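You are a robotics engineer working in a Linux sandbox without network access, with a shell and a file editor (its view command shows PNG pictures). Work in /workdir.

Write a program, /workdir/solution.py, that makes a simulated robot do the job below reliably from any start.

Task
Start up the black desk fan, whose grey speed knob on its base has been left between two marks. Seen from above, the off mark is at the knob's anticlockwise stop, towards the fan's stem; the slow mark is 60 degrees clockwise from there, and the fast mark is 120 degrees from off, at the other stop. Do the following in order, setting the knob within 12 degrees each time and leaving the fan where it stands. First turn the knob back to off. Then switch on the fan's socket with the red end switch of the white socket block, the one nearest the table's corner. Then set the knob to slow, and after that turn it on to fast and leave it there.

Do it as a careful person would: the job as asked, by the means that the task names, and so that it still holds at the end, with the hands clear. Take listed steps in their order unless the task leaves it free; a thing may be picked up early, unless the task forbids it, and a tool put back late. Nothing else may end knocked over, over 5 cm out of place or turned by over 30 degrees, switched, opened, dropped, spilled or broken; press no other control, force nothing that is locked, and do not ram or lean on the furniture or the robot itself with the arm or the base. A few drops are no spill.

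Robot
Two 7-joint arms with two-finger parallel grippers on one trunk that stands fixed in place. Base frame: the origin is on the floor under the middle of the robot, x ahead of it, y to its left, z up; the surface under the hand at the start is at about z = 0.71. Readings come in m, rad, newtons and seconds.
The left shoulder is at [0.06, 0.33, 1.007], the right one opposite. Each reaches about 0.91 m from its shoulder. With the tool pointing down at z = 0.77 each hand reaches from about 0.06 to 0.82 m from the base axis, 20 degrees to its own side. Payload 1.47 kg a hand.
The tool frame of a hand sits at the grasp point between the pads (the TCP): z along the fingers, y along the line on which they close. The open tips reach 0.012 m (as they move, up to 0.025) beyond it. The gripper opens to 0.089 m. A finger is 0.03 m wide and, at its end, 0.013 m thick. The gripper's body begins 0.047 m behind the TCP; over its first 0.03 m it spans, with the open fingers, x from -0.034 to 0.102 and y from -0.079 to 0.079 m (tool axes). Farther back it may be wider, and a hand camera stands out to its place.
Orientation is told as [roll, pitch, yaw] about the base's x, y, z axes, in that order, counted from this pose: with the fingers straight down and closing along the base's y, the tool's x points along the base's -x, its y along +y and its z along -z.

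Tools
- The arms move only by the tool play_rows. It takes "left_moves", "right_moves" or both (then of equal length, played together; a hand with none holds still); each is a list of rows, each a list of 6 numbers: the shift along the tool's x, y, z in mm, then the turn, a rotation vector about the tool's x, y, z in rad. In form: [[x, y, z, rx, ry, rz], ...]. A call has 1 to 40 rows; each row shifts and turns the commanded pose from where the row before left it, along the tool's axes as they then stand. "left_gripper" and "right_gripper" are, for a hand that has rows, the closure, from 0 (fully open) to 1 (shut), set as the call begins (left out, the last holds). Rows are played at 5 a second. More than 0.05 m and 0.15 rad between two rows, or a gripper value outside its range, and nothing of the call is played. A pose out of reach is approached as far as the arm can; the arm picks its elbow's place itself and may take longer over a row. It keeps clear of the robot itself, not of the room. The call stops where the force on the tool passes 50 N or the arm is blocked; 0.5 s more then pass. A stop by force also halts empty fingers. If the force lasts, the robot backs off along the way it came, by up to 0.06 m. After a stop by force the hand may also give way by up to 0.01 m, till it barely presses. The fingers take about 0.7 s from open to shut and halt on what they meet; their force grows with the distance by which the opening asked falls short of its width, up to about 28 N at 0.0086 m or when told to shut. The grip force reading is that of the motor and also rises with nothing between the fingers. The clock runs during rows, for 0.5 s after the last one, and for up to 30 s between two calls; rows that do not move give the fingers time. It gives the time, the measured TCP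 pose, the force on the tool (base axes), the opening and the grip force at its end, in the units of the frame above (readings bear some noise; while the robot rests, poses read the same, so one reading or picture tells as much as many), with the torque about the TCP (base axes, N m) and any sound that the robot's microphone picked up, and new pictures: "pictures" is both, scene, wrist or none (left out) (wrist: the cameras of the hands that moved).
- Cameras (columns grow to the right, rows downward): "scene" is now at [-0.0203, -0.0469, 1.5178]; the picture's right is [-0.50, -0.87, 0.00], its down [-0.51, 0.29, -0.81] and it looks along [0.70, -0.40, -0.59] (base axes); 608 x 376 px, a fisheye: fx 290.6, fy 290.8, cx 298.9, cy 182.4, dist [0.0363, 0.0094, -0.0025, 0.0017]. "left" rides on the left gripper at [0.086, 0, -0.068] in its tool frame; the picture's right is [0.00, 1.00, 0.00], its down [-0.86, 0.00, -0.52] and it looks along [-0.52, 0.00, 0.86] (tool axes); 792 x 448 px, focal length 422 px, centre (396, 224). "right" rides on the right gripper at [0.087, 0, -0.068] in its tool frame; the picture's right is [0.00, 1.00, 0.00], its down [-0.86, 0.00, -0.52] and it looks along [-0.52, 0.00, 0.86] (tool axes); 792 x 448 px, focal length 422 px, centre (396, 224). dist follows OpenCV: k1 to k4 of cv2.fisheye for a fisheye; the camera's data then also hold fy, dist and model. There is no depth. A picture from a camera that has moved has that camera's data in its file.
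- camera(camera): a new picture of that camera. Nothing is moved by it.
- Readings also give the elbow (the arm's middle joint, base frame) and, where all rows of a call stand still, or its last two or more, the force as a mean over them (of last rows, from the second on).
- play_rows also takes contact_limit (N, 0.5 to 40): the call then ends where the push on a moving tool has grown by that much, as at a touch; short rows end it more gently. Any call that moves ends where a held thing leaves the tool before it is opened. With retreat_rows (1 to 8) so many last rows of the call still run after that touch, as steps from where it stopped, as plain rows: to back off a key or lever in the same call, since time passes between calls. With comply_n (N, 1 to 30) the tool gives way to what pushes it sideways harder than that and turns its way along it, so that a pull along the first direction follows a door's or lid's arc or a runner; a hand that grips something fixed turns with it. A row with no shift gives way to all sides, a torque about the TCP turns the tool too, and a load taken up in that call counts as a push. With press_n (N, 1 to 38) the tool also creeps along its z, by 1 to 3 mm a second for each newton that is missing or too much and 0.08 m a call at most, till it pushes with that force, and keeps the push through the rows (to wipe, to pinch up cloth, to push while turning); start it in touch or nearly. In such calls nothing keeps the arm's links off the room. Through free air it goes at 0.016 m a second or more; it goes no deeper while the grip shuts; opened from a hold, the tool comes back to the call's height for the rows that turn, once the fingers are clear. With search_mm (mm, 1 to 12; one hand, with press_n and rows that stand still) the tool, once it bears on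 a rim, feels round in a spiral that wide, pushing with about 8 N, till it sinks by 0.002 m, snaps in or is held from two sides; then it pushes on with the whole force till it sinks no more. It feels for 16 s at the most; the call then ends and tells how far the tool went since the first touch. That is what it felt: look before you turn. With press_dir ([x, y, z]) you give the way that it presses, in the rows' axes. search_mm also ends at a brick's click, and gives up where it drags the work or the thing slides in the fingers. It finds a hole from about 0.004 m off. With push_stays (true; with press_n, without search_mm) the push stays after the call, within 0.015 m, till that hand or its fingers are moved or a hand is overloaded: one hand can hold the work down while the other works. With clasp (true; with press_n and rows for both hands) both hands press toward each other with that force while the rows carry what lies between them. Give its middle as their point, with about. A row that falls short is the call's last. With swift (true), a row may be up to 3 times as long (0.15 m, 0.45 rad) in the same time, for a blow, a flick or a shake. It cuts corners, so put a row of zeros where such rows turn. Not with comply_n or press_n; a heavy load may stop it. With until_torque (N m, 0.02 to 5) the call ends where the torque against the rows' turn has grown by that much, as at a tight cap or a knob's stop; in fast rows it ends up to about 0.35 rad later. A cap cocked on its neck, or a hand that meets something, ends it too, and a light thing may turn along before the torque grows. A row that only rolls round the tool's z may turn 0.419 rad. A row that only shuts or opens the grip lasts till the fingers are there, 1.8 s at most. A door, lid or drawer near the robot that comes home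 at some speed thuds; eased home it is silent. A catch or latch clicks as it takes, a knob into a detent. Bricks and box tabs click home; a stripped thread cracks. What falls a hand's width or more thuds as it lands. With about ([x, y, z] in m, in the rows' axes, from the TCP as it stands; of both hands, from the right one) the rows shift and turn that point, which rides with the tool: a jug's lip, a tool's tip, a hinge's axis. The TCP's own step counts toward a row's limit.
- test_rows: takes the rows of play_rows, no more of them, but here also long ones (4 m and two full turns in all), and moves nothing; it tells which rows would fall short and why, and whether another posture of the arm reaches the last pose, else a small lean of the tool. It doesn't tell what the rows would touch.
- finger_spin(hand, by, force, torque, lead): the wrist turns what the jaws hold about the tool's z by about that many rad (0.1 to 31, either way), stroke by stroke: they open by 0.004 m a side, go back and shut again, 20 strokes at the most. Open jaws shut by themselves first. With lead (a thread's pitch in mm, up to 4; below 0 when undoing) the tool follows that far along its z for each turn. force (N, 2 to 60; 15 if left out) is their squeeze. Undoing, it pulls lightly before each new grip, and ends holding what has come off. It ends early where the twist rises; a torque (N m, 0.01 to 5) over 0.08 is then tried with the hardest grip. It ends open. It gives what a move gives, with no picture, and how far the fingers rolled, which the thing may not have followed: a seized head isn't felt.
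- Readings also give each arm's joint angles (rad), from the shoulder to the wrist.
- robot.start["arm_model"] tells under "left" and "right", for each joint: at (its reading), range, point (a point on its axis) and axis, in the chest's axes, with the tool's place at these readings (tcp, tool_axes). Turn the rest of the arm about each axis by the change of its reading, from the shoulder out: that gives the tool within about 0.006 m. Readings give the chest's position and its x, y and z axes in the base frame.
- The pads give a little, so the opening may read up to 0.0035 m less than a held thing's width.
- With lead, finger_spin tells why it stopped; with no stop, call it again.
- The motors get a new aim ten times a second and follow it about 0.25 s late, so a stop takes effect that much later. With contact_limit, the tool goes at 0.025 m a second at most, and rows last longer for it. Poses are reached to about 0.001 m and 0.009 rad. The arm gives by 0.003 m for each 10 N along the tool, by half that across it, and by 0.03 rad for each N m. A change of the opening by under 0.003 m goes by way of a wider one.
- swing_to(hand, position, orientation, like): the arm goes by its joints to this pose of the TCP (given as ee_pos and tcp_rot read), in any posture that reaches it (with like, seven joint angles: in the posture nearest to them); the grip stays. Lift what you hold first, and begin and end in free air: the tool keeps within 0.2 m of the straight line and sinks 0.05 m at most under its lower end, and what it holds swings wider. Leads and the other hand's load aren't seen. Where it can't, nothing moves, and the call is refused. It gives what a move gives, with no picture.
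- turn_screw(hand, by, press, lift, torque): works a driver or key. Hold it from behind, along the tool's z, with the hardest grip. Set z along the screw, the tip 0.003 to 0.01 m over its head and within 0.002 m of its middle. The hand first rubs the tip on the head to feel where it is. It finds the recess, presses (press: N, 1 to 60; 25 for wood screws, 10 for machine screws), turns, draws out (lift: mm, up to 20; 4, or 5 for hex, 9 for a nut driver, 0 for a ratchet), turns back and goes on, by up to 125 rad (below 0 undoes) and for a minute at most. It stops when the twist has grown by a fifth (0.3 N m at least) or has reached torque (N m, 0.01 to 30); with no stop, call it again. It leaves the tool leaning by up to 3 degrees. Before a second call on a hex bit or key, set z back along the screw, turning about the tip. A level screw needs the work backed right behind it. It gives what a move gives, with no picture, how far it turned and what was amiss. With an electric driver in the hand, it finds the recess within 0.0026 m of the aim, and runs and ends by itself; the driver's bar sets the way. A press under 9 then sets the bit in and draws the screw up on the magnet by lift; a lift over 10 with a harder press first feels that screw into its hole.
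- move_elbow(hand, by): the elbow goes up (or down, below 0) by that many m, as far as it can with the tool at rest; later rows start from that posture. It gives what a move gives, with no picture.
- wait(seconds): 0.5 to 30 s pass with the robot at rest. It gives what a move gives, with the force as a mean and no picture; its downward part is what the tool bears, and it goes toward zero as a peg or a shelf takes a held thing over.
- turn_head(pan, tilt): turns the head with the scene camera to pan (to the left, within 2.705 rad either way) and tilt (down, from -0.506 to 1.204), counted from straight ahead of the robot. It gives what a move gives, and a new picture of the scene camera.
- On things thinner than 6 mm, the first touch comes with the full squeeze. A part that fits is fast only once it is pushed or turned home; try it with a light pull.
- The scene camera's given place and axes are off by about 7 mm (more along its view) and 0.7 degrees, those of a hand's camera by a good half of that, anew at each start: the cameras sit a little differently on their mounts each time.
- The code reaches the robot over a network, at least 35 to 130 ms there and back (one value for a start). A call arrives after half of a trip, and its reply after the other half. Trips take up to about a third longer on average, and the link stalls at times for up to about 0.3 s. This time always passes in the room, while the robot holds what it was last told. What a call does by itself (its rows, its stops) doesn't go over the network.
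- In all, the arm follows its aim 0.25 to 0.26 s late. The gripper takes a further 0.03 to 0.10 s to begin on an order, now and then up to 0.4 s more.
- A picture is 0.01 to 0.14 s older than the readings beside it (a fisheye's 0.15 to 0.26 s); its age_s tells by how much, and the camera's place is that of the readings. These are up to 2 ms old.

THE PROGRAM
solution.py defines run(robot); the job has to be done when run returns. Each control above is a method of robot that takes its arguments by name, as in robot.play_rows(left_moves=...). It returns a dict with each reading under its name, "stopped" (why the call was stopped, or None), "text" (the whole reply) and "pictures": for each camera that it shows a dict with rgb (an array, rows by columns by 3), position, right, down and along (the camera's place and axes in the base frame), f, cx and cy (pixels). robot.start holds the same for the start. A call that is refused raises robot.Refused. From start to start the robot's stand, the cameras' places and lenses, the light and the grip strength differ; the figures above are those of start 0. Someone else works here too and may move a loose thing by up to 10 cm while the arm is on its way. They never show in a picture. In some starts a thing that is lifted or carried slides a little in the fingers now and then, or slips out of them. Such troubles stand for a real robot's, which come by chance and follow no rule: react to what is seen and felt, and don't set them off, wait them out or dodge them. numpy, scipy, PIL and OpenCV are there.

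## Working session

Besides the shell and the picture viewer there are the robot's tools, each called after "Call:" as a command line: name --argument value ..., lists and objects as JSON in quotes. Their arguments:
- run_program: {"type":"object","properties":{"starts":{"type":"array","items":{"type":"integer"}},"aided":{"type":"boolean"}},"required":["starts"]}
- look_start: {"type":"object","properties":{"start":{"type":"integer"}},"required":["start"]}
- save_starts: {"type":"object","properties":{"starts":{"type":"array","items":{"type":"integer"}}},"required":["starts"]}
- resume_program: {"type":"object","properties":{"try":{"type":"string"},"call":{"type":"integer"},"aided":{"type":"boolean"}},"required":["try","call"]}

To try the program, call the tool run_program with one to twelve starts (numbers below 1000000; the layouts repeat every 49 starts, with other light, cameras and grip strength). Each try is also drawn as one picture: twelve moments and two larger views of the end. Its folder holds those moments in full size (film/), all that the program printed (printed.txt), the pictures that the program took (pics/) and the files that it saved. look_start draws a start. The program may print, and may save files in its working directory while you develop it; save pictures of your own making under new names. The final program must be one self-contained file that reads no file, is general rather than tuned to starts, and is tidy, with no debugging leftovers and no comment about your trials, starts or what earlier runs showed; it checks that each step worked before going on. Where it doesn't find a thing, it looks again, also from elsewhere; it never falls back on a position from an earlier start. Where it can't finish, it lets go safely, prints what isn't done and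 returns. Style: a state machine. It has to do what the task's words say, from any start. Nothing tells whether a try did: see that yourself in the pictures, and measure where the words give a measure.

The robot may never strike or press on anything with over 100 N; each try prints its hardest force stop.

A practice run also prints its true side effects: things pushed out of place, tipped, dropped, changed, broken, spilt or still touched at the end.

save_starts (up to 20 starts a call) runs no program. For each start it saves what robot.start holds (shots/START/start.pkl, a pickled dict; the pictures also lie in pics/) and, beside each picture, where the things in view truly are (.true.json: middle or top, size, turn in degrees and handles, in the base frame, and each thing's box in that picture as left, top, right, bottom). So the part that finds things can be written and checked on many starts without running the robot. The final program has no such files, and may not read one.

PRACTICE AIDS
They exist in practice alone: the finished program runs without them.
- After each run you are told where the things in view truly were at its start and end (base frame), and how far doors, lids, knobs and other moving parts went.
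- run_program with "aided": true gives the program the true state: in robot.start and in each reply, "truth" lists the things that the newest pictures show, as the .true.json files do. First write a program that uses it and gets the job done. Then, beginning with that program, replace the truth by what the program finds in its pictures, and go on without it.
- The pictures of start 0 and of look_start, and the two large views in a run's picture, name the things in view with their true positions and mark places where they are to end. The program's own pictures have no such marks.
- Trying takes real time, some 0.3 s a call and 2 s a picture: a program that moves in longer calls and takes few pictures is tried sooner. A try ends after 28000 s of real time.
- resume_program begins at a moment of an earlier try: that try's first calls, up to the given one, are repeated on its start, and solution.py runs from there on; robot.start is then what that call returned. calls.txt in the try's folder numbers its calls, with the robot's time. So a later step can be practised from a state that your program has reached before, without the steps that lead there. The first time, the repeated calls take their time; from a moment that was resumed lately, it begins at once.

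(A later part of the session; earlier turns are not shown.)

```bash
cd /workdir && cp sol_v6.py solution.py && grep -c "Shaken\|INJECT\|truth\|open(" solution.py; awk 'length>120{print FNR": "length}' solution.py; diff sol_v4.py solution.py; md5sum solution.py
```

```text
0
317,318c317,318
<                              [0.002, 0.002, 0.002, 0.5, 3], (12, 6, 3, 2))
<     return fan._replace(knob=state[:3]) if met.mean() > 0.62 and met.min() > 0.5 else None
---
>                              [0.001, 0.001, 0.001, 0.5, 3], (12, 6, 3, 2))
>     return fan._replace(knob=state[:3]) if met.mean() > 0.5 else None
677,678c677,678
<         bearing = wrap(self.left.heading - self.fan.front)
<         if not self.left.ease(gripping_pose(self.fan, bearing, back=CLEAR_OF_CAGE)):
---
>         """Back straight out from under the cage; where the hand catches, give way and go on."""
>         for _ in range(4):
680,683c680,685
<             if not self.left.ease(Pose(position + 0.1 * toward(self.fan.front), axes)):
<                 raise CannotFinish("the left hand's way back from the knob is blocked")
<         self.at_knob = False
<         return State.READ_KNOB
---
>             way_left = CLEAR_OF_CAGE + FINGER_TIP - (self.fan.knob - position) @ axes[:, 2]
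>             if self.left.ease(Pose(position - way_left * axes[:, 2], axes)):
>                 self.at_knob = False
>                 return State.READ_KNOB
>             self.left.play([STILL] * 5, comply_n=GIVE)
>         raise CannotFinish("the left hand's way back from the knob is blocked")
e8024da8d00c067c7d36763936c89a63  solution.py
```

Call:
run_program --starts '[6301,6302,6303,6304,6305,128406,128407,128408,650019,650020,650021,650022]'

```text
start 6301: the program ran to its end; ended at 181 s after 79 calls; force stops 0; side effects: none; picture: runs/022_start6301/film.png
truly, at the start (base frame, m): desk fan speed dial middle [0.78, -0.044, 0.757], turned to 30.0 degrees (shut 0.0, open 120.0); fourth socket switch middle [0.345, -0.05, 0.75], turned to -10.0 degrees (shut -10.0, open 10.0); glue gun plug middle [0.415, -0.23, 0.758], turned 90.0 degrees; soldering iron plug middle [0.415, -0.32, 0.758], turned 90.0 degrees; laptop adapter plug middle [0.415, -0.14, 0.758], turned 90.0 degrees; second socket switch middle [0.345, -0.23, 0.75], turned to -10.0 degrees (shut -10.0, open 10.0); first socket switch middle [0.345, -0.32, 0.75], turned to -10.0 degrees (shut -10.0, open 10.0); third socket switch middle [0.345, -0.14, 0.75], turned to -10.0 degrees (shut -10.0, open 10.0); desk fan plug middle [0.415, -0.05, 0.758], turned 90.0 degrees; desk fan cord middle [0.623, -0.13, 0.749]; desk fan vanes middle [0.78, -0.073, 0.975], turned to 0.3 degrees (shut 0.0, open 180.0)
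truly, at the end (base frame, m): desk fan speed dial middle [0.78, -0.044, 0.757], turned to 120.0 degrees (shut 0.0, open 120.0); fourth socket switch middle [0.343, -0.05, 0.75], turned to 10.0 degrees (shut -10.0, open 10.0); soldering iron plug middle [0.415, -0.32, 0.758], turned 90.0 degrees; first socket switch middle [0.345, -0.32, 0.75], turned to -10.0 degrees (shut -10.0, open 10.0); glue gun plug middle [0.415, -0.23, 0.758], turned 90.0 degrees; second socket switch middle [0.345, -0.23, 0.75], turned to -10.0 degrees (shut -10.0, open 10.0); laptop adapter plug middle [0.415, -0.14, 0.758], turned 90.0 degrees; third socket switch middle [0.345, -0.14, 0.75], turned to -10.0 degrees (shut -10.0, open 10.0); desk fan plug middle [0.415, -0.05, 0.758], turned 90.0 degrees; solder reel middle [0.6, -0.55, 0.724], turned 90.0 degrees; desk fan cord middle [0.623, -0.13, 0.749]; glue gun cord middle [0.456, -0.646, 0.717]
truly, parts that move: desk fan speed dial turns from 0 (shut) to 120 (open) degrees: 30 at the start, 0 to 120 on the way, 120 at the end; fourth socket switch turns from -10 (shut) to 10 (open) degrees: -10 at the start, -10 to 10 on the way, 10 at the end; second socket switch turns from -10 (shut) to 10 (open) degrees: -10 at the start, -10 to -10 on the way, -10 at the end; first socket switch turns from -10 (shut) to 10 (open) degrees: -10 at the start, -10 to -10 on the way, -10 at the end; third socket switch turns from -10 (shut) to 10 (open) degrees: -10 at the start, -10 to -10 on the way, -10 at the end; desk fan vanes turns from 0 (shut) to 180 (open) degrees: 0.3 at the start, 0.3 to 173703 on the way, 173703 at the end
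Done: turn the knob to off (it reads 0 degrees)
Done: switch on the fan's socket (its I end is down)
Done: set the knob to slow (it reads 60 degrees)
Done: turn the knob on to fast (it reads 118 degrees)

start 6302: the program ran to its end; ended at 176 s after 79 calls; force stops 0; side effects: none; picture: runs/022_start6302/film.png
truly, at the start (base frame, m): desk fan speed dial middle [0.73, 0.006, 0.757], turned to 30.0 degrees (shut 0.0, open 120.0); fourth socket switch middle [0.295, 0.0, 0.75], turned to -10.0 degrees (shut -10.0, open 10.0); glue gun plug middle [0.365, -0.18, 0.758], turned 90.0 degrees; laptop adapter plug middle [0.365, -0.09, 0.758], turned 90.0 degrees; soldering iron plug middle [0.365, -0.27, 0.758], turned 90.0 degrees; second socket switch middle [0.295, -0.18, 0.75], turned to -10.0 degrees (shut -10.0, open 10.0); desk fan plug middle [0.365, 0.0, 0.758], turned 90.0 degrees; third socket switch middle [0.295, -0.09, 0.75], turned to -10.0 degrees (shut -10.0, open 10.0); desk fan vanes middle [0.73, -0.023, 0.975], turned to 0.3 degrees (shut 0.0, open 180.0); desk fan cord middle [0.573, -0.08, 0.749]; first socket switch middle [0.295, -0.27, 0.75], turned to -10.0 degrees (shut -10.0, open 10.0); desk fan middle [0.73, -0.065, 0.909], turned 180.0 degrees; parts bin middle [0.77, -0.24, 0.772], turned 90.0 degrees
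truly, at the end (base frame, m): desk fan speed dial middle [0.73, 0.006, 0.757], turned to 119.9 degrees (shut 0.0, open 120.0); fourth socket switch middle [0.293, 0.0, 0.75], turned to 10.0 degrees (shut -10.0, open 10.0); soldering iron plug middle [0.365, -0.27, 0.758], turned 90.0 degrees; first socket switch middle [0.295, -0.27, 0.75], turned to -10.0 degrees (shut -10.0, open 10.0); glue gun plug middle [0.365, -0.18, 0.758], turned 90.0 degrees; second socket switch middle [0.295, -0.18, 0.75], turned to -10.0 degrees (shut -10.0, open 10.0); laptop adapter plug middle [0.365, -0.09, 0.758], turned 90.0 degrees; solder reel middle [0.55, -0.5, 0.724], turned 90.0 degrees; third socket switch middle [0.295, -0.09, 0.75], turned to -10.0 degrees (shut -10.0, open 10.0); glue gun cord middle [0.406, -0.596, 0.717]; laptop adapter cord middle [0.615, -0.522, 0.717]; desk fan cord middle [0.573, -0.08, 0.749]
truly, parts that move: desk fan speed dial turns from 0 (shut) to 120 (open) degrees: 30 at the start, -0 to 119.9 on the way, 119.9 at the end; fourth socket switch turns from -10 (shut) to 10 (open) degrees: -10 at the start, -10 to 10 on the way, 10 at the end; second socket switch turns from -10 (shut) to 10 (open) degrees: -10 at the start, -10 to -10 on the way, -10 at the end; third socket switch turns from -10 (shut) to 10 (open) degrees: -10 at the start, -10 to -10 on the way, -10 at the end; desk fan vanes turns from 0 (shut) to 180 (open) degrees: 0.3 at the start, 0.3 to 172021 on the way, 172021 at the end; first socket switch turns from -10 (shut) to 10 (open) degrees: -10 at the start, -10 to -10 on the way, -10 at the end
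Done: turn the knob to off (it reads 0 degrees)
Done: switch on the fan's socket (its I end is down)
Done: set the knob to slow (it reads 60 degrees)
Done: turn the knob on to fast (it reads 118 degrees)

start 6303: the program ran to its end; ended at 178 s after 82 calls; force stops 0; side effects: none; picture: runs/022_start6303/film.png
truly, at the start (base frame, m): desk fan speed dial middle [0.83, 0.006, 0.757], turned to 30.0 degrees (shut 0.0, open 120.0); fourth socket switch middle [0.395, 0.0, 0.75], turned to -10.0 degrees (shut -10.0, open 10.0); glue gun plug middle [0.465, -0.18, 0.758], turned 90.0 degrees; laptop adapter plug middle [0.465, -0.09, 0.758], turned 90.0 degrees; second socket switch middle [0.395, -0.18, 0.75], turned to -10.0 degrees (shut -10.0, open 10.0); soldering iron plug middle [0.465, -0.27, 0.758], turned 90.0 degrees; third socket switch middle [0.395, -0.09, 0.75], turned to -10.0 degrees (shut -10.0, open 10.0); first socket switch middle [0.395, -0.27, 0.75], turned to -10.0 degrees (shut -10.0, open 10.0); desk fan plug middle [0.465, 0.0, 0.758], turned 90.0 degrees; desk fan cord middle [0.673, -0.08, 0.749]; desk fan vanes middle [0.83, -0.023, 0.975], turned to 0.3 degrees (shut 0.0, open 180.0)
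truly, at the end (base frame, m): desk fan speed dial middle [0.83, 0.006, 0.757], turned to 120.0 degrees (shut 0.0, open 120.0); fourth socket switch middle [0.393, 0.0, 0.75], turned to 10.0 degrees (shut -10.0, open 10.0); soldering iron plug middle [0.465, -0.27, 0.758], turned 90.0 degrees; first socket switch middle [0.395, -0.27, 0.75], turned to -10.0 degrees (shut -10.0, open 10.0); glue gun plug middle [0.465, -0.18, 0.758], turned 90.0 degrees; second socket switch middle [0.395, -0.18, 0.75], turned to -10.0 degrees (shut -10.0, open 10.0); laptop adapter plug middle [0.465, -0.09, 0.758], turned 90.0 degrees; third socket switch middle [0.395, -0.09, 0.75], turned to -10.0 degrees (shut -10.0, open 10.0); glue gun cord middle [0.506, -0.596, 0.717]; solder reel middle [0.65, -0.5, 0.724], turned 90.0 degrees
truly, parts that move: desk fan speed dial turns from 0 (shut) to 120 (open) degrees: 30 at the start, 0 to 120 on the way, 120 at the end; fourth socket switch turns from -10 (shut) to 10 (open) degrees: -10 at the start, -10 to 10 on the way, 10 at the end; second socket switch turns from -10 (shut) to 10 (open) degrees: -10 at the start, -10 to -10 on the way, -10 at the end; third socket switch turns from -10 (shut) to 10 (open) degrees: -10 at the start, -10 to -10 on the way, -10 at the end; first socket switch turns from -10 (shut) to 10 (open) degrees: -10 at the start, -10 to -10 on the way, -10 at the end; desk fan vanes turns from 0 (shut) to 180 (open) degrees: 0.3 at the start, 0.3 to 173240 on the way, 173240 at the end
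Done: turn the knob to off (it reads 1 degrees)
Done: switch on the fan's socket (its I end is down)
Done: set the knob to slow (it reads 60 degrees)
Done: turn the knob on to fast (it reads 118 degrees)

start 6304: the program ran to its end; ended at 182 s after 79 calls; force stops 0; side effects: none; picture: runs/022_start6304/film.png
truly, at the start (base frame, m): desk fan speed dial middle [0.78, 0.006, 0.757], turned to 30.0 degrees (shut 0.0, open 120.0); fourth socket switch middle [0.345, 0.0, 0.75], turned to -10.0 degrees (shut -10.0, open 10.0); glue gun plug middle [0.415, -0.18, 0.758], turned 90.0 degrees; laptop adapter plug middle [0.415, -0.09, 0.758], turned 90.0 degrees; soldering iron plug middle [0.415, -0.27, 0.758], turned 90.0 degrees; second socket switch middle [0.345, -0.18, 0.75], turned to -10.0 degrees (shut -10.0, open 10.0); third socket switch middle [0.345, -0.09, 0.75], turned to -10.0 degrees (shut -10.0, open 10.0); desk fan plug middle [0.415, 0.0, 0.758], turned 90.0 degrees; first socket switch middle [0.345, -0.27, 0.75], turned to -10.0 degrees (shut -10.0, open 10.0); desk fan cord middle [0.623, -0.08, 0.749]; desk fan vanes middle [0.78, -0.023, 0.975], turned to 0.3 degrees (shut 0.0, open 180.0); desk fan middle [0.78, -0.065, 0.909], turned 180.0 degrees
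truly, at the end (base frame, m): desk fan speed dial middle [0.78, 0.006, 0.757], turned to 119.8 degrees (shut 0.0, open 120.0); fourth socket switch middle [0.343, 0.0, 0.75], turned to 10.0 degrees (shut -10.0, open 10.0); soldering iron plug middle [0.415, -0.27, 0.758], turned 90.0 degrees; first socket switch middle [0.345, -0.27, 0.75], turned to -10.0 degrees (shut -10.0, open 10.0); glue gun plug middle [0.415, -0.18, 0.758], turned 90.0 degrees; second socket switch middle [0.345, -0.18, 0.75], turned to -10.0 degrees (shut -10.0, open 10.0); laptop adapter plug middle [0.415, -0.09, 0.758], turned 90.0 degrees; third socket switch middle [0.345, -0.09, 0.75], turned to -10.0 degrees (shut -10.0, open 10.0); solder reel middle [0.6, -0.5, 0.724], turned 90.0 degrees; glue gun cord middle [0.456, -0.596, 0.717]; desk fan plug middle [0.415, 0.0, 0.758], turned 90.0 degrees
truly, parts that move: desk fan speed dial turns from 0 (shut) to 120 (open) degrees: 30 at the start, 0.5 to 119.8 on the way, 119.8 at the end; fourth socket switch turns from -10 (shut) to 10 (open) degrees: -10 at the start, -10 to 10 on the way, 10 at the end; second socket switch turns from -10 (shut) to 10 (open) degrees: -10 at the start, -10 to -10 on the way, -10 at the end; third socket switch turns from -10 (shut) to 10 (open) degrees: -10 at the start, -10 to -10 on the way, -10 at the end; first socket switch turns from -10 (shut) to 10 (open) degrees: -10 at the start, -10 to -10 on the way, -10 at the end; desk fan vanes turns from 0 (shut) to 180 (open) degrees: 0.3 at the start, 0.3 to 172943 on the way, 172943 at the end
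Done: turn the knob to off (it reads 1 degrees)
Done: switch on the fan's socket (its I end is down)
Done: set the knob to slow (it reads 59 degrees)
Done: turn the knob on to fast (it reads 117 degrees)

start 6305: the program ran to its end; ended at 183 s after 79 calls; force stops 0; side effects: none; picture: runs/022_start6305/film.png
truly, at the start (base frame, m): desk fan speed dial middle [0.78, -0.045, 0.757], turned to 30.0 degrees (shut 0.0, open 120.0); fourth socket switch middle [0.345, -0.05, 0.75], turned to -10.0 degrees (shut -10.0, open 10.0); soldering iron plug middle [0.415, -0.32, 0.758], turned 90.0 degrees; glue gun plug middle [0.415, -0.23, 0.758], turned 90.0 degrees; first socket switch middle [0.345, -0.32, 0.75], turned to -10.0 degrees (shut -10.0, open 10.0); desk fan cord middle [0.623, -0.13, 0.749]; desk fan vanes middle [0.78, -0.073, 0.975], turned to 0.3 degrees (shut 0.0, open 180.0); laptop adapter plug middle [0.415, -0.14, 0.758], turned 90.0 degrees; second socket switch middle [0.345, -0.23, 0.75], turned to -10.0 degrees (shut -10.0, open 10.0); solder reel middle [0.6, -0.55, 0.724], turned 90.0 degrees; desk fan middle [0.78, -0.115, 0.909], turned 180.0 degrees; parts bin middle [0.82, -0.29, 0.772], turned 90.0 degrees; desk fan plug middle [0.415, -0.05, 0.758], turned 90.0 degrees; third socket switch middle [0.345, -0.14, 0.75], turned to -10.0 degrees (shut -10.0, open 10.0); laptop adapter cord middle [0.665, -0.572, 0.717]; white mounting plate middle [0.78, -0.49, 0.712], turned 84.0 degrees
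truly, at the end (base frame, m): desk fan speed dial middle [0.78, -0.045, 0.757], turned to 119.9 degrees (shut 0.0, open 120.0); fourth socket switch middle [0.343, -0.05, 0.75], turned to 10.0 degrees (shut -10.0, open 10.0); soldering iron plug middle [0.415, -0.32, 0.758], turned 90.0 degrees; first socket switch middle [0.345, -0.32, 0.75], turned to -10.0 degrees (shut -10.0, open 10.0); glue gun plug middle [0.415, -0.23, 0.758], turned 90.0 degrees; second socket switch middle [0.345, -0.23, 0.75], turned to -10.0 degrees (shut -10.0, open 10.0); laptop adapter plug middle [0.415, -0.14, 0.758], turned 90.0 degrees; third socket switch middle [0.345, -0.14, 0.75], turned to -10.0 degrees (shut -10.0, open 10.0); desk fan plug middle [0.415, -0.05, 0.758], turned 90.0 degrees; solder reel middle [0.6, -0.55, 0.724], turned 90.0 degrees; desk fan cord middle [0.623, -0.13, 0.749]; glue gun cord middle [0.456, -0.647, 0.717]
truly, parts that move: desk fan speed dial turns from 0 (shut) to 120 (open) degrees: 30 at the start, 0.1 to 119.9 on the way, 119.9 at the end; fourth socket switch turns from -10 (shut) to 10 (open) degrees: -10 at the start, -10 to 10 on the way, 10 at the end; first socket switch turns from -10 (shut) to 10 (open) degrees: -10 at the start, -10 to -10 on the way, -10 at the end; desk fan vanes turns from 0 (shut) to 180 (open) degrees: 0.3 at the start, 0.3 to 177689 on the way, 177689 at the end; second socket switch turns from -10 (shut) to 10 (open) degrees: -10 at the start, -10 to -10 on the way, -10 at the end; third socket switch turns from -10 (shut) to 10 (open) degrees: -10 at the start, -10 to -10 on the way, -10 at the end
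Done: turn the knob to off (it reads 1 degrees)
Done: switch on the fan's socket (its I end is down)
Done: set the knob to slow (it reads 60 degrees)
Done: turn the knob on to fast (it reads 118 degrees)

start 128406: the program ran to its end; ended at 175 s after 79 calls; force stops 0; side effects: none; picture: runs/022_start128406/film.png
truly, at the start (base frame, m): desk fan speed dial middle [0.73, 0.005, 0.757], turned to 30.0 degrees (shut 0.0, open 120.0); fourth socket switch middle [0.295, 0.0, 0.75], turned to -10.0 degrees (shut -10.0, open 10.0); glue gun plug middle [0.365, -0.18, 0.758], turned 90.0 degrees; laptop adapter plug middle [0.365, -0.09, 0.758], turned 90.0 degrees; soldering iron plug middle [0.365, -0.27, 0.758], turned 90.0 degrees; desk fan plug middle [0.365, 0.0, 0.758], turned 90.0 degrees; second socket switch middle [0.295, -0.18, 0.75], turned to -10.0 degrees (shut -10.0, open 10.0); third socket switch middle [0.295, -0.09, 0.75], turned to -10.0 degrees (shut -10.0, open 10.0); first socket switch middle [0.295, -0.27, 0.75], turned to -10.0 degrees (shut -10.0, open 10.0); desk fan vanes middle [0.73, -0.023, 0.975], turned to 0.3 degrees (shut 0.0, open 180.0); desk fan cord middle [0.573, -0.08, 0.749]
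truly, at the end (base frame, m): desk fan speed dial middle [0.73, 0.005, 0.757], turned to 120.0 degrees (shut 0.0, open 120.0); fourth socket switch middle [0.293, 0.0, 0.75], turned to 10.0 degrees (shut -10.0, open 10.0); soldering iron plug middle [0.365, -0.27, 0.758], turned 90.0 degrees; first socket switch middle [0.295, -0.27, 0.75], turned to -10.0 degrees (shut -10.0, open 10.0); glue gun plug middle [0.365, -0.18, 0.758], turned 90.0 degrees; second socket switch middle [0.295, -0.18, 0.75], turned to -10.0 degrees (shut -10.0, open 10.0); laptop adapter plug middle [0.365, -0.09, 0.758], turned 90.0 degrees; solder reel middle [0.55, -0.5, 0.724], turned 90.0 degrees; third socket switch middle [0.295, -0.09, 0.75], turned to -10.0 degrees (shut -10.0, open 10.0); glue gun cord middle [0.406, -0.597, 0.717]; laptop adapter cord middle [0.615, -0.522, 0.717]; desk fan cord middle [0.573, -0.08, 0.749]
truly, parts that move: desk fan speed dial turns from 0 (shut) to 120 (open) degrees: 30 at the start, 0.4 to 120 on the way, 120 at the end; fourth socket switch turns from -10 (shut) to 10 (open) degrees: -10 at the start, -10 to 10 on the way, 10 at the end; second socket switch turns from -10 (shut) to 10 (open) degrees: -10 at the start, -10 to -10 on the way, -10 at the end; third socket switch turns from -10 (shut) to 10 (open) degrees: -10 at the start, -10 to -10 on the way, -10 at the end; first socket switch turns from -10 (shut) to 10 (open) degrees: -10 at the start, -10 to -10 on the way, -10 at the end; desk fan vanes turns from 0 (shut) to 180 (open) degrees: 0.3 at the start, 0.3 to 173116 on the way, 173116 at the end
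Done: turn the knob to off (it reads 1 degrees)
Done: switch on the fan's socket (its I end is down)
Done: set the knob to slow (it reads 59 degrees)
Done: turn the knob on to fast (it reads 118 degrees)

start 128407: the program ran to its end; ended at 188 s after 82 calls; force stops 0; side effects: none; picture: runs/022_start128407/film.png
truly, at the start (base frame, m): desk fan speed dial middle [0.83, 0.006, 0.757], turned to 30.0 degrees (shut 0.0, open 120.0); fourth socket switch middle [0.395, 0.0, 0.75], turned to -10.0 degrees (shut -10.0, open 10.0); glue gun plug middle [0.465, -0.18, 0.758], turned 90.0 degrees; soldering iron plug middle [0.465, -0.27, 0.758], turned 90.0 degrees; second socket switch middle [0.395, -0.18, 0.75], turned to -10.0 degrees (shut -10.0, open 10.0); first socket switch middle [0.395, -0.27, 0.75], turned to -10.0 degrees (shut -10.0, open 10.0); laptop adapter plug middle [0.465, -0.09, 0.758], turned 90.0 degrees; third socket switch middle [0.395, -0.09, 0.75], turned to -10.0 degrees (shut -10.0, open 10.0); desk fan plug middle [0.465, 0.0, 0.758], turned 90.0 degrees; desk fan cord middle [0.673, -0.08, 0.749]
truly, at the end (base frame, m): desk fan speed dial middle [0.83, 0.006, 0.757], turned to 119.9 degrees (shut 0.0, open 120.0); fourth socket switch middle [0.393, 0.0, 0.75], turned to 10.0 degrees (shut -10.0, open 10.0); soldering iron plug middle [0.465, -0.27, 0.758], turned 90.0 degrees; first socket switch middle [0.395, -0.27, 0.75], turned to -10.0 degrees (shut -10.0, open 10.0); glue gun plug middle [0.465, -0.18, 0.758], turned 90.0 degrees; second socket switch middle [0.395, -0.18, 0.75], turned to -10.0 degrees (shut -10.0, open 10.0); laptop adapter plug middle [0.465, -0.09, 0.758],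 turned 90.0 degrees; third socket switch middle [0.395, -0.09, 0.75], turned to -10.0 degrees (shut -10.0, open 10.0); glue gun cord middle [0.506, -0.596, 0.717]; solder reel middle [0.65, -0.5, 0.724], turned 90.0 degrees
truly, parts that move: desk fan speed dial turns from 0 (shut) to 120 (open) degrees: 30 at the start, -0 to 119.9 on the way, 119.9 at the end; fourth socket switch turns from -10 (shut) to 10 (open) degrees: -10 at the start, -10 to 10 on the way, 10 at the end; second socket switch turns from -10 (shut) to 10 (open) degrees: -10 at the start, -10 to -10 on the way, -10 at the end; first socket switch turns from -10 (shut) to 10 (open) degrees: -10 at the start, -10 to -10 on the way, -10 at the end; third socket switch turns from -10 (shut) to 10 (open) degrees: -10 at the start, -10 to -10 on the way, -10 at the end; desk fan vanes turns from 0 (shut) to 180 (open) degrees: 0.3 at the start, 0.3 to 194616 on the way, 194616 at the end
Done: turn the knob to off (it reads -1 degrees)
Done: switch on the fan's socket (its I end is down)
Done: set the knob to slow (it reads 60 degrees)
Done: turn the knob on to fast (it reads 119 degrees)

start 128408: the program ran to its end; ended at 179 s after 79 calls; force stops 0; side effects: none; picture: runs/022_start128408/film.png
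truly, at the start (base frame, m): desk fan speed dial middle [0.78, 0.006, 0.757], turned to 30.0 degrees (shut 0.0, open 120.0); fourth socket switch middle [0.345, 0.0, 0.75], turned to -10.0 degrees (shut -10.0, open 10.0); glue gun plug middle [0.415, -0.18, 0.758], turned 90.0 degrees; desk fan plug middle [0.415, 0.0, 0.758], turned 90.0 degrees; laptop adapter plug middle [0.415, -0.09, 0.758], turned 90.0 degrees; soldering iron plug middle [0.415, -0.27, 0.758], turned 90.0 degrees; second socket switch middle [0.345, -0.18, 0.75], turned to -10.0 degrees (shut -10.0, open 10.0); third socket switch middle [0.345, -0.09, 0.75], turned to -10.0 degrees (shut -10.0, open 10.0); first socket switch middle [0.345, -0.27, 0.75], turned to -10.0 degrees (shut -10.0, open 10.0); desk fan cord middle [0.623, -0.08, 0.749]; desk fan vanes middle [0.78, -0.023, 0.975], turned to 0.3 degrees (shut 0.0, open 180.0); desk fan middle [0.78, -0.065, 0.909], turned 180.0 degrees
truly, at the end (base frame, m): desk fan speed dial middle [0.78, 0.006, 0.757], turned to 120.0 degrees (shut 0.0, open 120.0); fourth socket switch middle [0.343, 0.0, 0.75], turned to 10.0 degrees (shut -10.0, open 10.0); soldering iron plug middle [0.415, -0.27, 0.758], turned 90.0 degrees; first socket switch middle [0.345, -0.27, 0.75], turned to -10.0 degrees (shut -10.0, open 10.0); glue gun plug middle [0.415, -0.18, 0.758], turned 90.0 degrees; second socket switch middle [0.345, -0.18, 0.75], turned to -10.0 degrees (shut -10.0, open 10.0); laptop adapter plug middle [0.415, -0.09, 0.758], turned 90.0 degrees; third socket switch middle [0.345, -0.09, 0.75], turned to -10.0 degrees (shut -10.0, open 10.0); solder reel middle [0.6, -0.5, 0.724], turned 90.0 degrees; glue gun cord middle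 [0.456, -0.596, 0.717]
truly, parts that move: desk fan speed dial turns from 0 (shut) to 120 (open) degrees: 30 at the start, -0 to 120 on the way, 120 at the end; fourth socket switch turns from -10 (shut) to 10 (open) degrees: -10 at the start, -10 to 10 on the way, 10 at the end; second socket switch turns from -10 (shut) to 10 (open) degrees: -10 at the start, -10 to -10 on the way, -10 at the end; third socket switch turns from -10 (shut) to 10 (open) degrees: -10 at the start, -10 to -10 on the way, -10 at the end; first socket switch turns from -10 (shut) to 10 (open) degrees: -10 at the start, -10 to -10 on the way, -10 at the end; desk fan vanes turns from 0 (shut) to 180 (open) degrees: 0.3 at the start, 0.3 to 175636 on the way, 175636 at the end
Done: turn the knob to off (it reads 1 degrees)
Done: switch on the fan's socket (its I end is down)
Done: set the knob to slow (it reads 60 degrees)
Done: turn the knob on to fast (it reads 118 degrees)

start 650019: the program ran to its end; ended at 176 s after 79 calls; force stops 0; side effects: none; picture: runs/022_start650019/film.png
truly, at the start (base frame, m): desk fan speed dial middle [0.73, 0.006, 0.757], turned to 30.0 degrees (shut 0.0, open 120.0); fourth socket switch middle [0.295, 0.0, 0.75], turned to -10.0 degrees (shut -10.0, open 10.0); glue gun plug middle [0.365, -0.18, 0.758], turned 90.0 degrees; laptop adapter plug middle [0.365, -0.09, 0.758], turned 90.0 degrees; second socket switch middle [0.295, -0.18, 0.75], turned to -10.0 degrees (shut -10.0, open 10.0); third socket switch middle [0.295, -0.09, 0.75], turned to -10.0 degrees (shut -10.0, open 10.0); soldering iron plug middle [0.365, -0.27, 0.758], turned 90.0 degrees; desk fan plug middle [0.365, 0.0, 0.758], turned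 90.0 degrees; desk fan vanes middle [0.73, -0.023, 0.975], turned to 0.3 degrees (shut 0.0, open 180.0); first socket switch middle [0.295, -0.27, 0.75], turned to -10.0 degrees (shut -10.0, open 10.0); desk fan cord middle [0.573, -0.08, 0.749]; desk fan middle [0.73, -0.065, 0.909], turned 180.0 degrees
truly, at the end (base frame, m): desk fan speed dial middle [0.729, 0.005, 0.757], turned to 120.0 degrees (shut 0.0, open 120.0); fourth socket switch middle [0.293, 0.0, 0.75], turned to 10.0 degrees (shut -10.0, open 10.0); soldering iron plug middle [0.365, -0.27, 0.758], turned 90.0 degrees; first socket switch middle [0.295, -0.27, 0.75], turned to -10.0 degrees (shut -10.0, open 10.0); glue gun plug middle [0.365, -0.18, 0.758], turned 90.0 degrees; second socket switch middle [0.295, -0.18, 0.75], turned to -10.0 degrees (shut -10.0, open 10.0); laptop adapter plug middle [0.365, -0.09, 0.758], turned 90.0 degrees; solder reel middle [0.55, -0.5, 0.724], turned 90.0 degrees; third socket switch middle [0.295, -0.09, 0.75], turned to -10.0 degrees (shut -10.0, open 10.0); glue gun cord middle [0.406, -0.596, 0.717]; laptop adapter cord middle [0.615, -0.522, 0.717]; desk fan cord middle [0.573, -0.08, 0.75]
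truly, parts that move: desk fan speed dial turns from 0 (shut) to 120 (open) degrees: 30 at the start, 0.2 to 120 on the way, 120 at the end; fourth socket switch turns from -10 (shut) to 10 (open) degrees: -10 at the start, -10 to 10 on the way, 10 at the end; second socket switch turns from -10 (shut) to 10 (open) degrees: -10 at the start, -10 to -10 on the way, -10 at the end; third socket switch turns from -10 (shut) to 10 (open) degrees: -10 at the start, -10 to -10 on the way, -10 at the end; desk fan vanes turns from 0 (shut) to 180 (open) degrees: 0.3 at the start, 0.3 to 187286 on the way, 187286 at the end; first socket switch turns from -10 (shut) to 10 (open) degrees: -10 at the start, -10 to -10 on the way, -10 at the end
Done: turn the knob to off (it reads 1 degrees)
Done: switch on the fan's socket (its I end is down)
Done: set the knob to slow (it reads 60 degrees)
Done: turn the knob on to fast (it reads 117 degrees)

start 650020: the program ran to its end; ended at 176 s after 82 calls; force stops 0; side effects: none; picture: runs/022_start650020/film.png
truly, at the start (base frame, m): desk fan speed dial middle [0.83, 0.005, 0.757], turned to 30.0 degrees (shut 0.0, open 120.0); fourth socket switch middle [0.395, 0.0, 0.75], turned to -10.0 degrees (shut -10.0, open 10.0); desk fan plug middle [0.465, 0.0, 0.758], turned 90.0 degrees; second socket switch middle [0.395, -0.18, 0.75], turned to -10.0 degrees (shut -10.0, open 10.0); glue gun plug middle [0.465, -0.18, 0.758], turned 90.0 degrees; laptop adapter plug middle [0.465, -0.09, 0.758], turned 90.0 degrees; third socket switch middle [0.395, -0.09, 0.75], turned to -10.0 degrees (shut -10.0, open 10.0); first socket switch middle [0.395, -0.27, 0.75], turned to -10.0 degrees (shut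 -10.0, open 10.0); soldering iron plug middle [0.465, -0.27, 0.758], turned 90.0 degrees; desk fan vanes middle [0.83, -0.023, 0.975], turned to 0.3 degrees (shut 0.0, open 180.0); desk fan cord middle [0.673, -0.08, 0.749]
truly, at the end (base frame, m): desk fan speed dial middle [0.83, 0.005, 0.757], turned to 120.0 degrees (shut 0.0, open 120.0); fourth socket switch middle [0.393, 0.0, 0.75], turned to 10.0 degrees (shut -10.0, open 10.0); soldering iron plug middle [0.465, -0.27, 0.758], turned 90.0 degrees; first socket switch middle [0.395, -0.27, 0.75], turned to -10.0 degrees (shut -10.0, open 10.0); glue gun plug middle [0.465, -0.18, 0.758], turned 90.0 degrees; second socket switch middle [0.395, -0.18, 0.75], turned to -10.0 degrees (shut -10.0, open 10.0); laptop adapter plug middle [0.465, -0.09, 0.758], turned 90.0 degrees; third socket switch middle [0.395, -0.09, 0.75], turned to -10.0 degrees (shut -10.0, open 10.0); glue gun cord middle [0.506, -0.597, 0.717]; solder reel middle [0.65, -0.5, 0.724], turned 90.0 degrees
truly, parts that move: desk fan speed dial turns from 0 (shut) to 120 (open) degrees: 30 at the start, -0 to 120 on the way, 120 at the end; fourth socket switch turns from -10 (shut) to 10 (open) degrees: -10 at the start, -10 to 10 on the way, 10 at the end; second socket switch turns from -10 (shut) to 10 (open) degrees: -10 at the start, -10 to -10 on the way, -10 at the end; third socket switch turns from -10 (shut) to 10 (open) degrees: -10 at the start, -10 to -10 on the way, -10 at the end; first socket switch turns from -10 (shut) to 10 (open) degrees: -10 at the start, -10 to -10 on the way, -10 at the end; desk fan vanes turns from 0 (shut) to 180 (open) degrees: 0.3 at the start, 0.3 to 179250 on the way, 179250 at the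 end
Done: turn the knob to off (it reads 0 degrees)
Done: switch on the fan's socket (its I end is down)
Done: set the knob to slow (it reads 60 degrees)
Done: turn the knob on to fast (it reads 118 degrees)

start 650021: the program ran to its end; ended at 176 s after 79 calls; force stops 0; side effects: none; picture: runs/022_start650021/film.png
truly, at the start (base frame, m): desk fan speed dial middle [0.78, 0.006, 0.757], turned to 30.0 degrees (shut 0.0, open 120.0); fourth socket switch middle [0.345, 0.0, 0.75], turned to -10.0 degrees (shut -10.0, open 10.0); glue gun plug middle [0.415, -0.18, 0.758], turned 90.0 degrees; laptop adapter plug middle [0.415, -0.09, 0.758], turned 90.0 degrees; soldering iron plug middle [0.415, -0.27, 0.758], turned 90.0 degrees; second socket switch middle [0.345, -0.18, 0.75], turned to -10.0 degrees (shut -10.0, open 10.0); third socket switch middle [0.345, -0.09, 0.75], turned to -10.0 degrees (shut -10.0, open 10.0); first socket switch middle [0.345, -0.27, 0.75], turned to -10.0 degrees (shut -10.0, open 10.0); desk fan plug middle [0.415, 0.0, 0.758], turned 90.0 degrees; desk fan cord middle [0.623, -0.08, 0.749]; desk fan vanes middle [0.78, -0.023, 0.975], turned to 0.3 degrees (shut 0.0, open 180.0); desk fan middle [0.78, -0.065, 0.909], turned 180.0 degrees
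truly, at the end (base frame, m): desk fan speed dial middle [0.78, 0.006, 0.757], turned to 120.0 degrees (shut 0.0, open 120.0); fourth socket switch middle [0.343, 0.0, 0.75], turned to 10.0 degrees (shut -10.0, open 10.0); soldering iron plug middle [0.415, -0.27, 0.758], turned 90.0 degrees; first socket switch middle [0.345, -0.27, 0.75], turned to -10.0 degrees (shut -10.0, open 10.0); glue gun plug middle [0.415, -0.18, 0.758], turned 90.0 degrees; second socket switch middle [0.345, -0.18, 0.75], turned to -10.0 degrees (shut -10.0, open 10.0); laptop adapter plug middle [0.415, -0.09, 0.758], turned 90.0 degrees; third socket switch middle [0.345, -0.09, 0.75], turned to -10.0 degrees (shut -10.0, open 10.0); solder reel middle [0.6, -0.5, 0.724], turned 90.0 degrees; glue gun cord middle [0.456, -0.596, 0.717]
truly, parts that move: desk fan speed dial turns from 0 (shut) to 120 (open) degrees: 30 at the start, 0.4 to 120 on the way, 120 at the end; fourth socket switch turns from -10 (shut) to 10 (open) degrees: -10 at the start, -10 to 10 on the way, 10 at the end; second socket switch turns from -10 (shut) to 10 (open) degrees: -10 at the start, -10 to -10 on the way, -10 at the end; third socket switch turns from -10 (shut) to 10 (open) degrees: -10 at the start, -10 to -10 on the way, -10 at the end; first socket switch turns from -10 (shut) to 10 (open) degrees: -10 at the start, -10 to -10 on the way, -10 at the end; desk fan vanes turns from 0 (shut) to 180 (open) degrees: 0.3 at the start, 0.3 to 175202 on the way, 175202 at the end
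Done: turn the knob to off (it reads 1 degrees)
Done: switch on the fan's socket (its I end is down)
Done: set the knob to slow (it reads 59 degrees)
Done: turn the knob on to fast (it reads 118 degrees)

start 650022: the program ran to its end; ended at 204 s after 84 calls; force stops 0; side effects: none; picture: runs/022_start650022/film.png
truly, at the start (base frame, m): desk fan speed dial middle [0.73, 0.006, 0.757], turned to 30.0 degrees (shut 0.0, open 120.0); fourth socket switch middle [0.295, 0.0, 0.75], turned to -10.0 degrees (shut -10.0, open 10.0); glue gun plug middle [0.365, -0.18, 0.758], turned 90.0 degrees; soldering iron plug middle [0.365, -0.27, 0.758], turned 90.0 degrees; laptop adapter plug middle [0.365, -0.09, 0.758], turned 90.0 degrees; second socket switch middle [0.295, -0.18, 0.75], turned to -10.0 degrees (shut -10.0, open 10.0); desk fan plug middle [0.365, 0.0, 0.758], turned 90.0 degrees; first socket switch middle [0.295, -0.27, 0.75], turned to -10.0 degrees (shut -10.0, open 10.0); third socket switch middle [0.295, -0.09, 0.75], turned to -10.0 degrees (shut -10.0, open 10.0); desk fan cord middle [0.573, -0.08, 0.749]; desk fan vanes middle [0.73, -0.023, 0.975], turned to 0.3 degrees (shut 0.0, open 180.0); desk fan middle [0.73, -0.065, 0.909], turned 180.0 degrees
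truly, at the end (base frame, m): desk fan speed dial middle [0.73, 0.006, 0.757], turned to 120.0 degrees (shut 0.0, open 120.0); fourth socket switch middle [0.293, 0.0, 0.75], turned to 10.0 degrees (shut -10.0, open 10.0); soldering iron plug middle [0.365, -0.27, 0.758], turned 90.0 degrees; first socket switch middle [0.295, -0.27, 0.75], turned to -10.0 degrees (shut -10.0, open 10.0); glue gun plug middle [0.365, -0.18, 0.758], turned 90.0 degrees; second socket switch middle [0.295, -0.18, 0.75], turned to -10.0 degrees (shut -10.0, open 10.0); laptop adapter plug middle [0.365, -0.09, 0.758], turned 90.0 degrees; solder reel middle [0.55, -0.5, 0.724], turned 90.0 degrees; third socket switch middle [0.295, -0.09, 0.75], turned to -10.0 degrees (shut -10.0, open 10.0); glue gun cord middle [0.406, -0.596, 0.717]; laptop adapter cord middle [0.615, -0.522, 0.717]; desk fan cord middle [0.573, -0.08, 0.749]
truly, parts that move: desk fan speed dial turns from 0 (shut) to 120 (open) degrees: 30 at the start, 0.4 to 120 on the way, 120 at the end; fourth socket switch turns from -10 (shut) to 10 (open) degrees: -10 at the start, -10 to 10 on the way, 10 at the end; second socket switch turns from -10 (shut) to 10 (open) degrees: -10 at the start, -10 to -10 on the way, -10 at the end; first socket switch turns from -10 (shut) to 10 (open) degrees: -10 at the start, -10 to -10 on the way, -10 at the end; third socket switch turns from -10 (shut) to 10 (open) degrees: -10 at the start, -10 to -10 on the way, -10 at the end; desk fan vanes turns from 0 (shut) to 180 (open) degrees: 0.3 at the start, 0.3 to 175593 on the way, 175593 at the end
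Done: turn the knob to off (it reads 1 degrees)
Done: switch on the fan's socket (its I end is down)
Done: set the knob to slow (it reads 59 degrees)
Done: turn the knob on to fast (it reads 119 degrees)
```

```bash
cd /workdir && md5sum solution.py sol_v6.py && ls runs | tail -15 && paste runs/022_start650022/calls.txt runs/022_start650019/calls.txt | cut -c1-220; ls runs/022_start650022 runs/022_start650022/pics; cat runs/022_start650022/printed.txt
```

```text
e8024da8d00c067c7d36763936c89a63  solution.py
e8024da8d00c067c7d36763936c89a63  sol_v6.py
021_start4102
021_start4105
021_start52206
022_start128406
022_start128407
022_start128408
022_start6301
022_start6302
022_start6303
022_start6304
022_start6305
022_start650019
022_start650020
022_start650021
022_start650022
1 2.0 s play_rows	1 2.0 s play_rows
2 3.8 s play_rows	2 4.2 s play_rows
3 5.0 s turn_head	3 5.6 s turn_head
4 8.8 s play_rows	4 10.2 s play_rows
5 24.1 s play_rows	5 19.7 s play_rows
6 27.4 s play_rows	6 20.4 s play_rows
7 28.6 s play_rows	7 29.1 s play_rows
8 30.0 s turn_head	8 29.8 s play_rows
9 33.0 s play_rows	9 30.4 s test_rows
10 44.7 s play_rows	10 34.0 s play_rows
11 45.5 s play_rows	11 38.2 s play_rows
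12 54.4 s play_rows	12 39.0 s play_rows
13 55.2 s play_rows	13 41.6 s play_rows
14 55.8 s test_rows	14 43.4 s play_rows
15 58.5 s play_rows	15 45.7 s play_rows
16 62.7 s play_rows	16 46.7 s play_rows
17 63.5 s play_rows	17 48.3 s play_rows
18 66.2 s play_rows	18 50.2 s play_rows
19 68.0 s play_rows	19 52.0 s play_rows
20 69.9 s play_rows	20 53.0 s play_rows
21 70.9 s play_rows	21 59.0 s play_rows
22 72.5 s play_rows	22 61.7 s play_rows
23 74.3 s play_rows	23 62.5 s play_rows
24 76.1 s play_rows	24 66.3 s play_rows
25 77.1 s play_rows	25 67.0 s play_rows
26 83.2 s play_rows	26 70.6 s play_rows
27 85.7 s play_rows	27 71.4 s play_rows
28 86.5 s play_rows	28 72.6 s play_rows
29 90.9 s play_rows	29 77.9 s play_rows
30 91.7 s play_rows	30 78.9 s play_rows
31 95.2 s play_rows	31 80.0 s play_rows
32 96.0 s play_rows	32 80.8 s play_rows
33 97.7 s play_rows	33 82.4 s play_rows
34 102.7 s play_rows	34 83.2 s play_rows
35 103.7 s play_rows	35 86.9 s play_rows
36 104.9 s play_rows	36 87.7 s play_rows
37 105.7 s play_rows	37 88.5 s play_rows
38 107.4 s play_rows	38 89.1 s test_rows
39 108.2 s play_rows	39 91.5 s play_rows
40 111.9 s play_rows	40 95.8 s play_rows
41 114.2 s play_rows	41 96.5 s play_rows
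42 115.0 s play_rows	42 99.2 s play_rows
43 115.7 s test_rows	43 101.0 s play_rows
44 118.3 s play_rows	44 103.1 s play_rows
45 122.6 s play_rows	45 104.1 s play_rows
46 123.4 s play_rows	46 106.1 s play_rows
47 126.0 s play_rows	47 107.8 s play_rows
48 127.8 s play_rows	48 110.0 s play_rows
49 130.0 s play_rows	49 111.0 s play_rows
50 131.0 s play_rows	50 113.0 s play_rows
51 133.0 s play_rows	51 114.8 s play_rows
52 134.8 s play_rows	52 116.9 s play_rows
53 137.0 s play_rows	53 117.9 s play_rows
54 138.0 s play_rows	54 124.0 s play_rows
55 140.0 s play_rows	55 127.7 s play_rows
56 141.8 s play_rows	56 128.5 s play_rows
57 144.0 s play_rows	57 129.8 s play_rows
58 145.0 s play_rows	58 130.6 s play_rows
59 151.1 s play_rows	59 131.2 s test_rows
60 154.8 s play_rows	60 133.8 s play_rows
61 155.6 s play_rows	61 138.2 s play_rows
62 157.0 s play_rows	62 139.0 s play_rows
63 157.8 s play_rows	63 141.6 s play_rows
64 158.5 s test_rows	64 143.4 s play_rows
65 161.0 s play_rows	65 145.8 s play_rows
66 165.2 s play_rows	66 146.8 s play_rows
67 166.0 s play_rows	67 148.8 s play_rows
68 168.7 s play_rows	68 150.5 s play_rows
69 170.5 s play_rows	69 152.9 s play_rows
70 173.0 s play_rows	70 153.9 s play_rows
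71 174.0 s play_rows	71 156.0 s play_rows
72 176.0 s play_rows	72 157.8 s play_rows
73 177.8 s play_rows	73 160.1 s play_rows
74 180.2 s play_rows	74 161.1 s play_rows
75 181.2 s play_rows	75 167.2 s play_rows
76 183.2 s play_rows	76 171.1 s play_rows
77 185.2 s play_rows	77 171.8 s play_rows
78 187.6 s play_rows	78 175.5 s play_rows
79 188.6 s play_rows	79 176.3 s play_rows
80 194.7 s play_rows	
81 198.7 s play_rows	
82 199.4 s play_rows	
83 203.2 s play_rows	
84 204.0 s play_rows	
runs/022_start650022:
calls.txt
film
film.png
pics
printed.txt
solution.py

runs/022_start650022/pics:
000_left.json
000_left.png
000_right.json
000_right.png
000_scene.json
000_scene.png
003_scene.json
003_scene.png
009_scene.json
009_scene.png
013_left.json
013_left.png
016_left.json
016_left.png
021_left.json
021_left.png
035_left.json
035_left.png
038_right.json
038_right.png
040_right.json
040_right.png
047_right.json
047_right.png
049_right.json
049_right.png
054_left.json
054_left.png
059_left.json
059_left.png
078_left.json
078_left.png
080_left.json
080_left.png
085_left.json
085_left.png
103_left.json
103_left.png
Done: turn the knob to off (it reads 1 degrees)
Done: switch on the fan's socket (its I end is down)
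Done: set the knob to slow (it reads 59 degrees)
Done: turn the knob on to fast (it reads 119 degrees)
```

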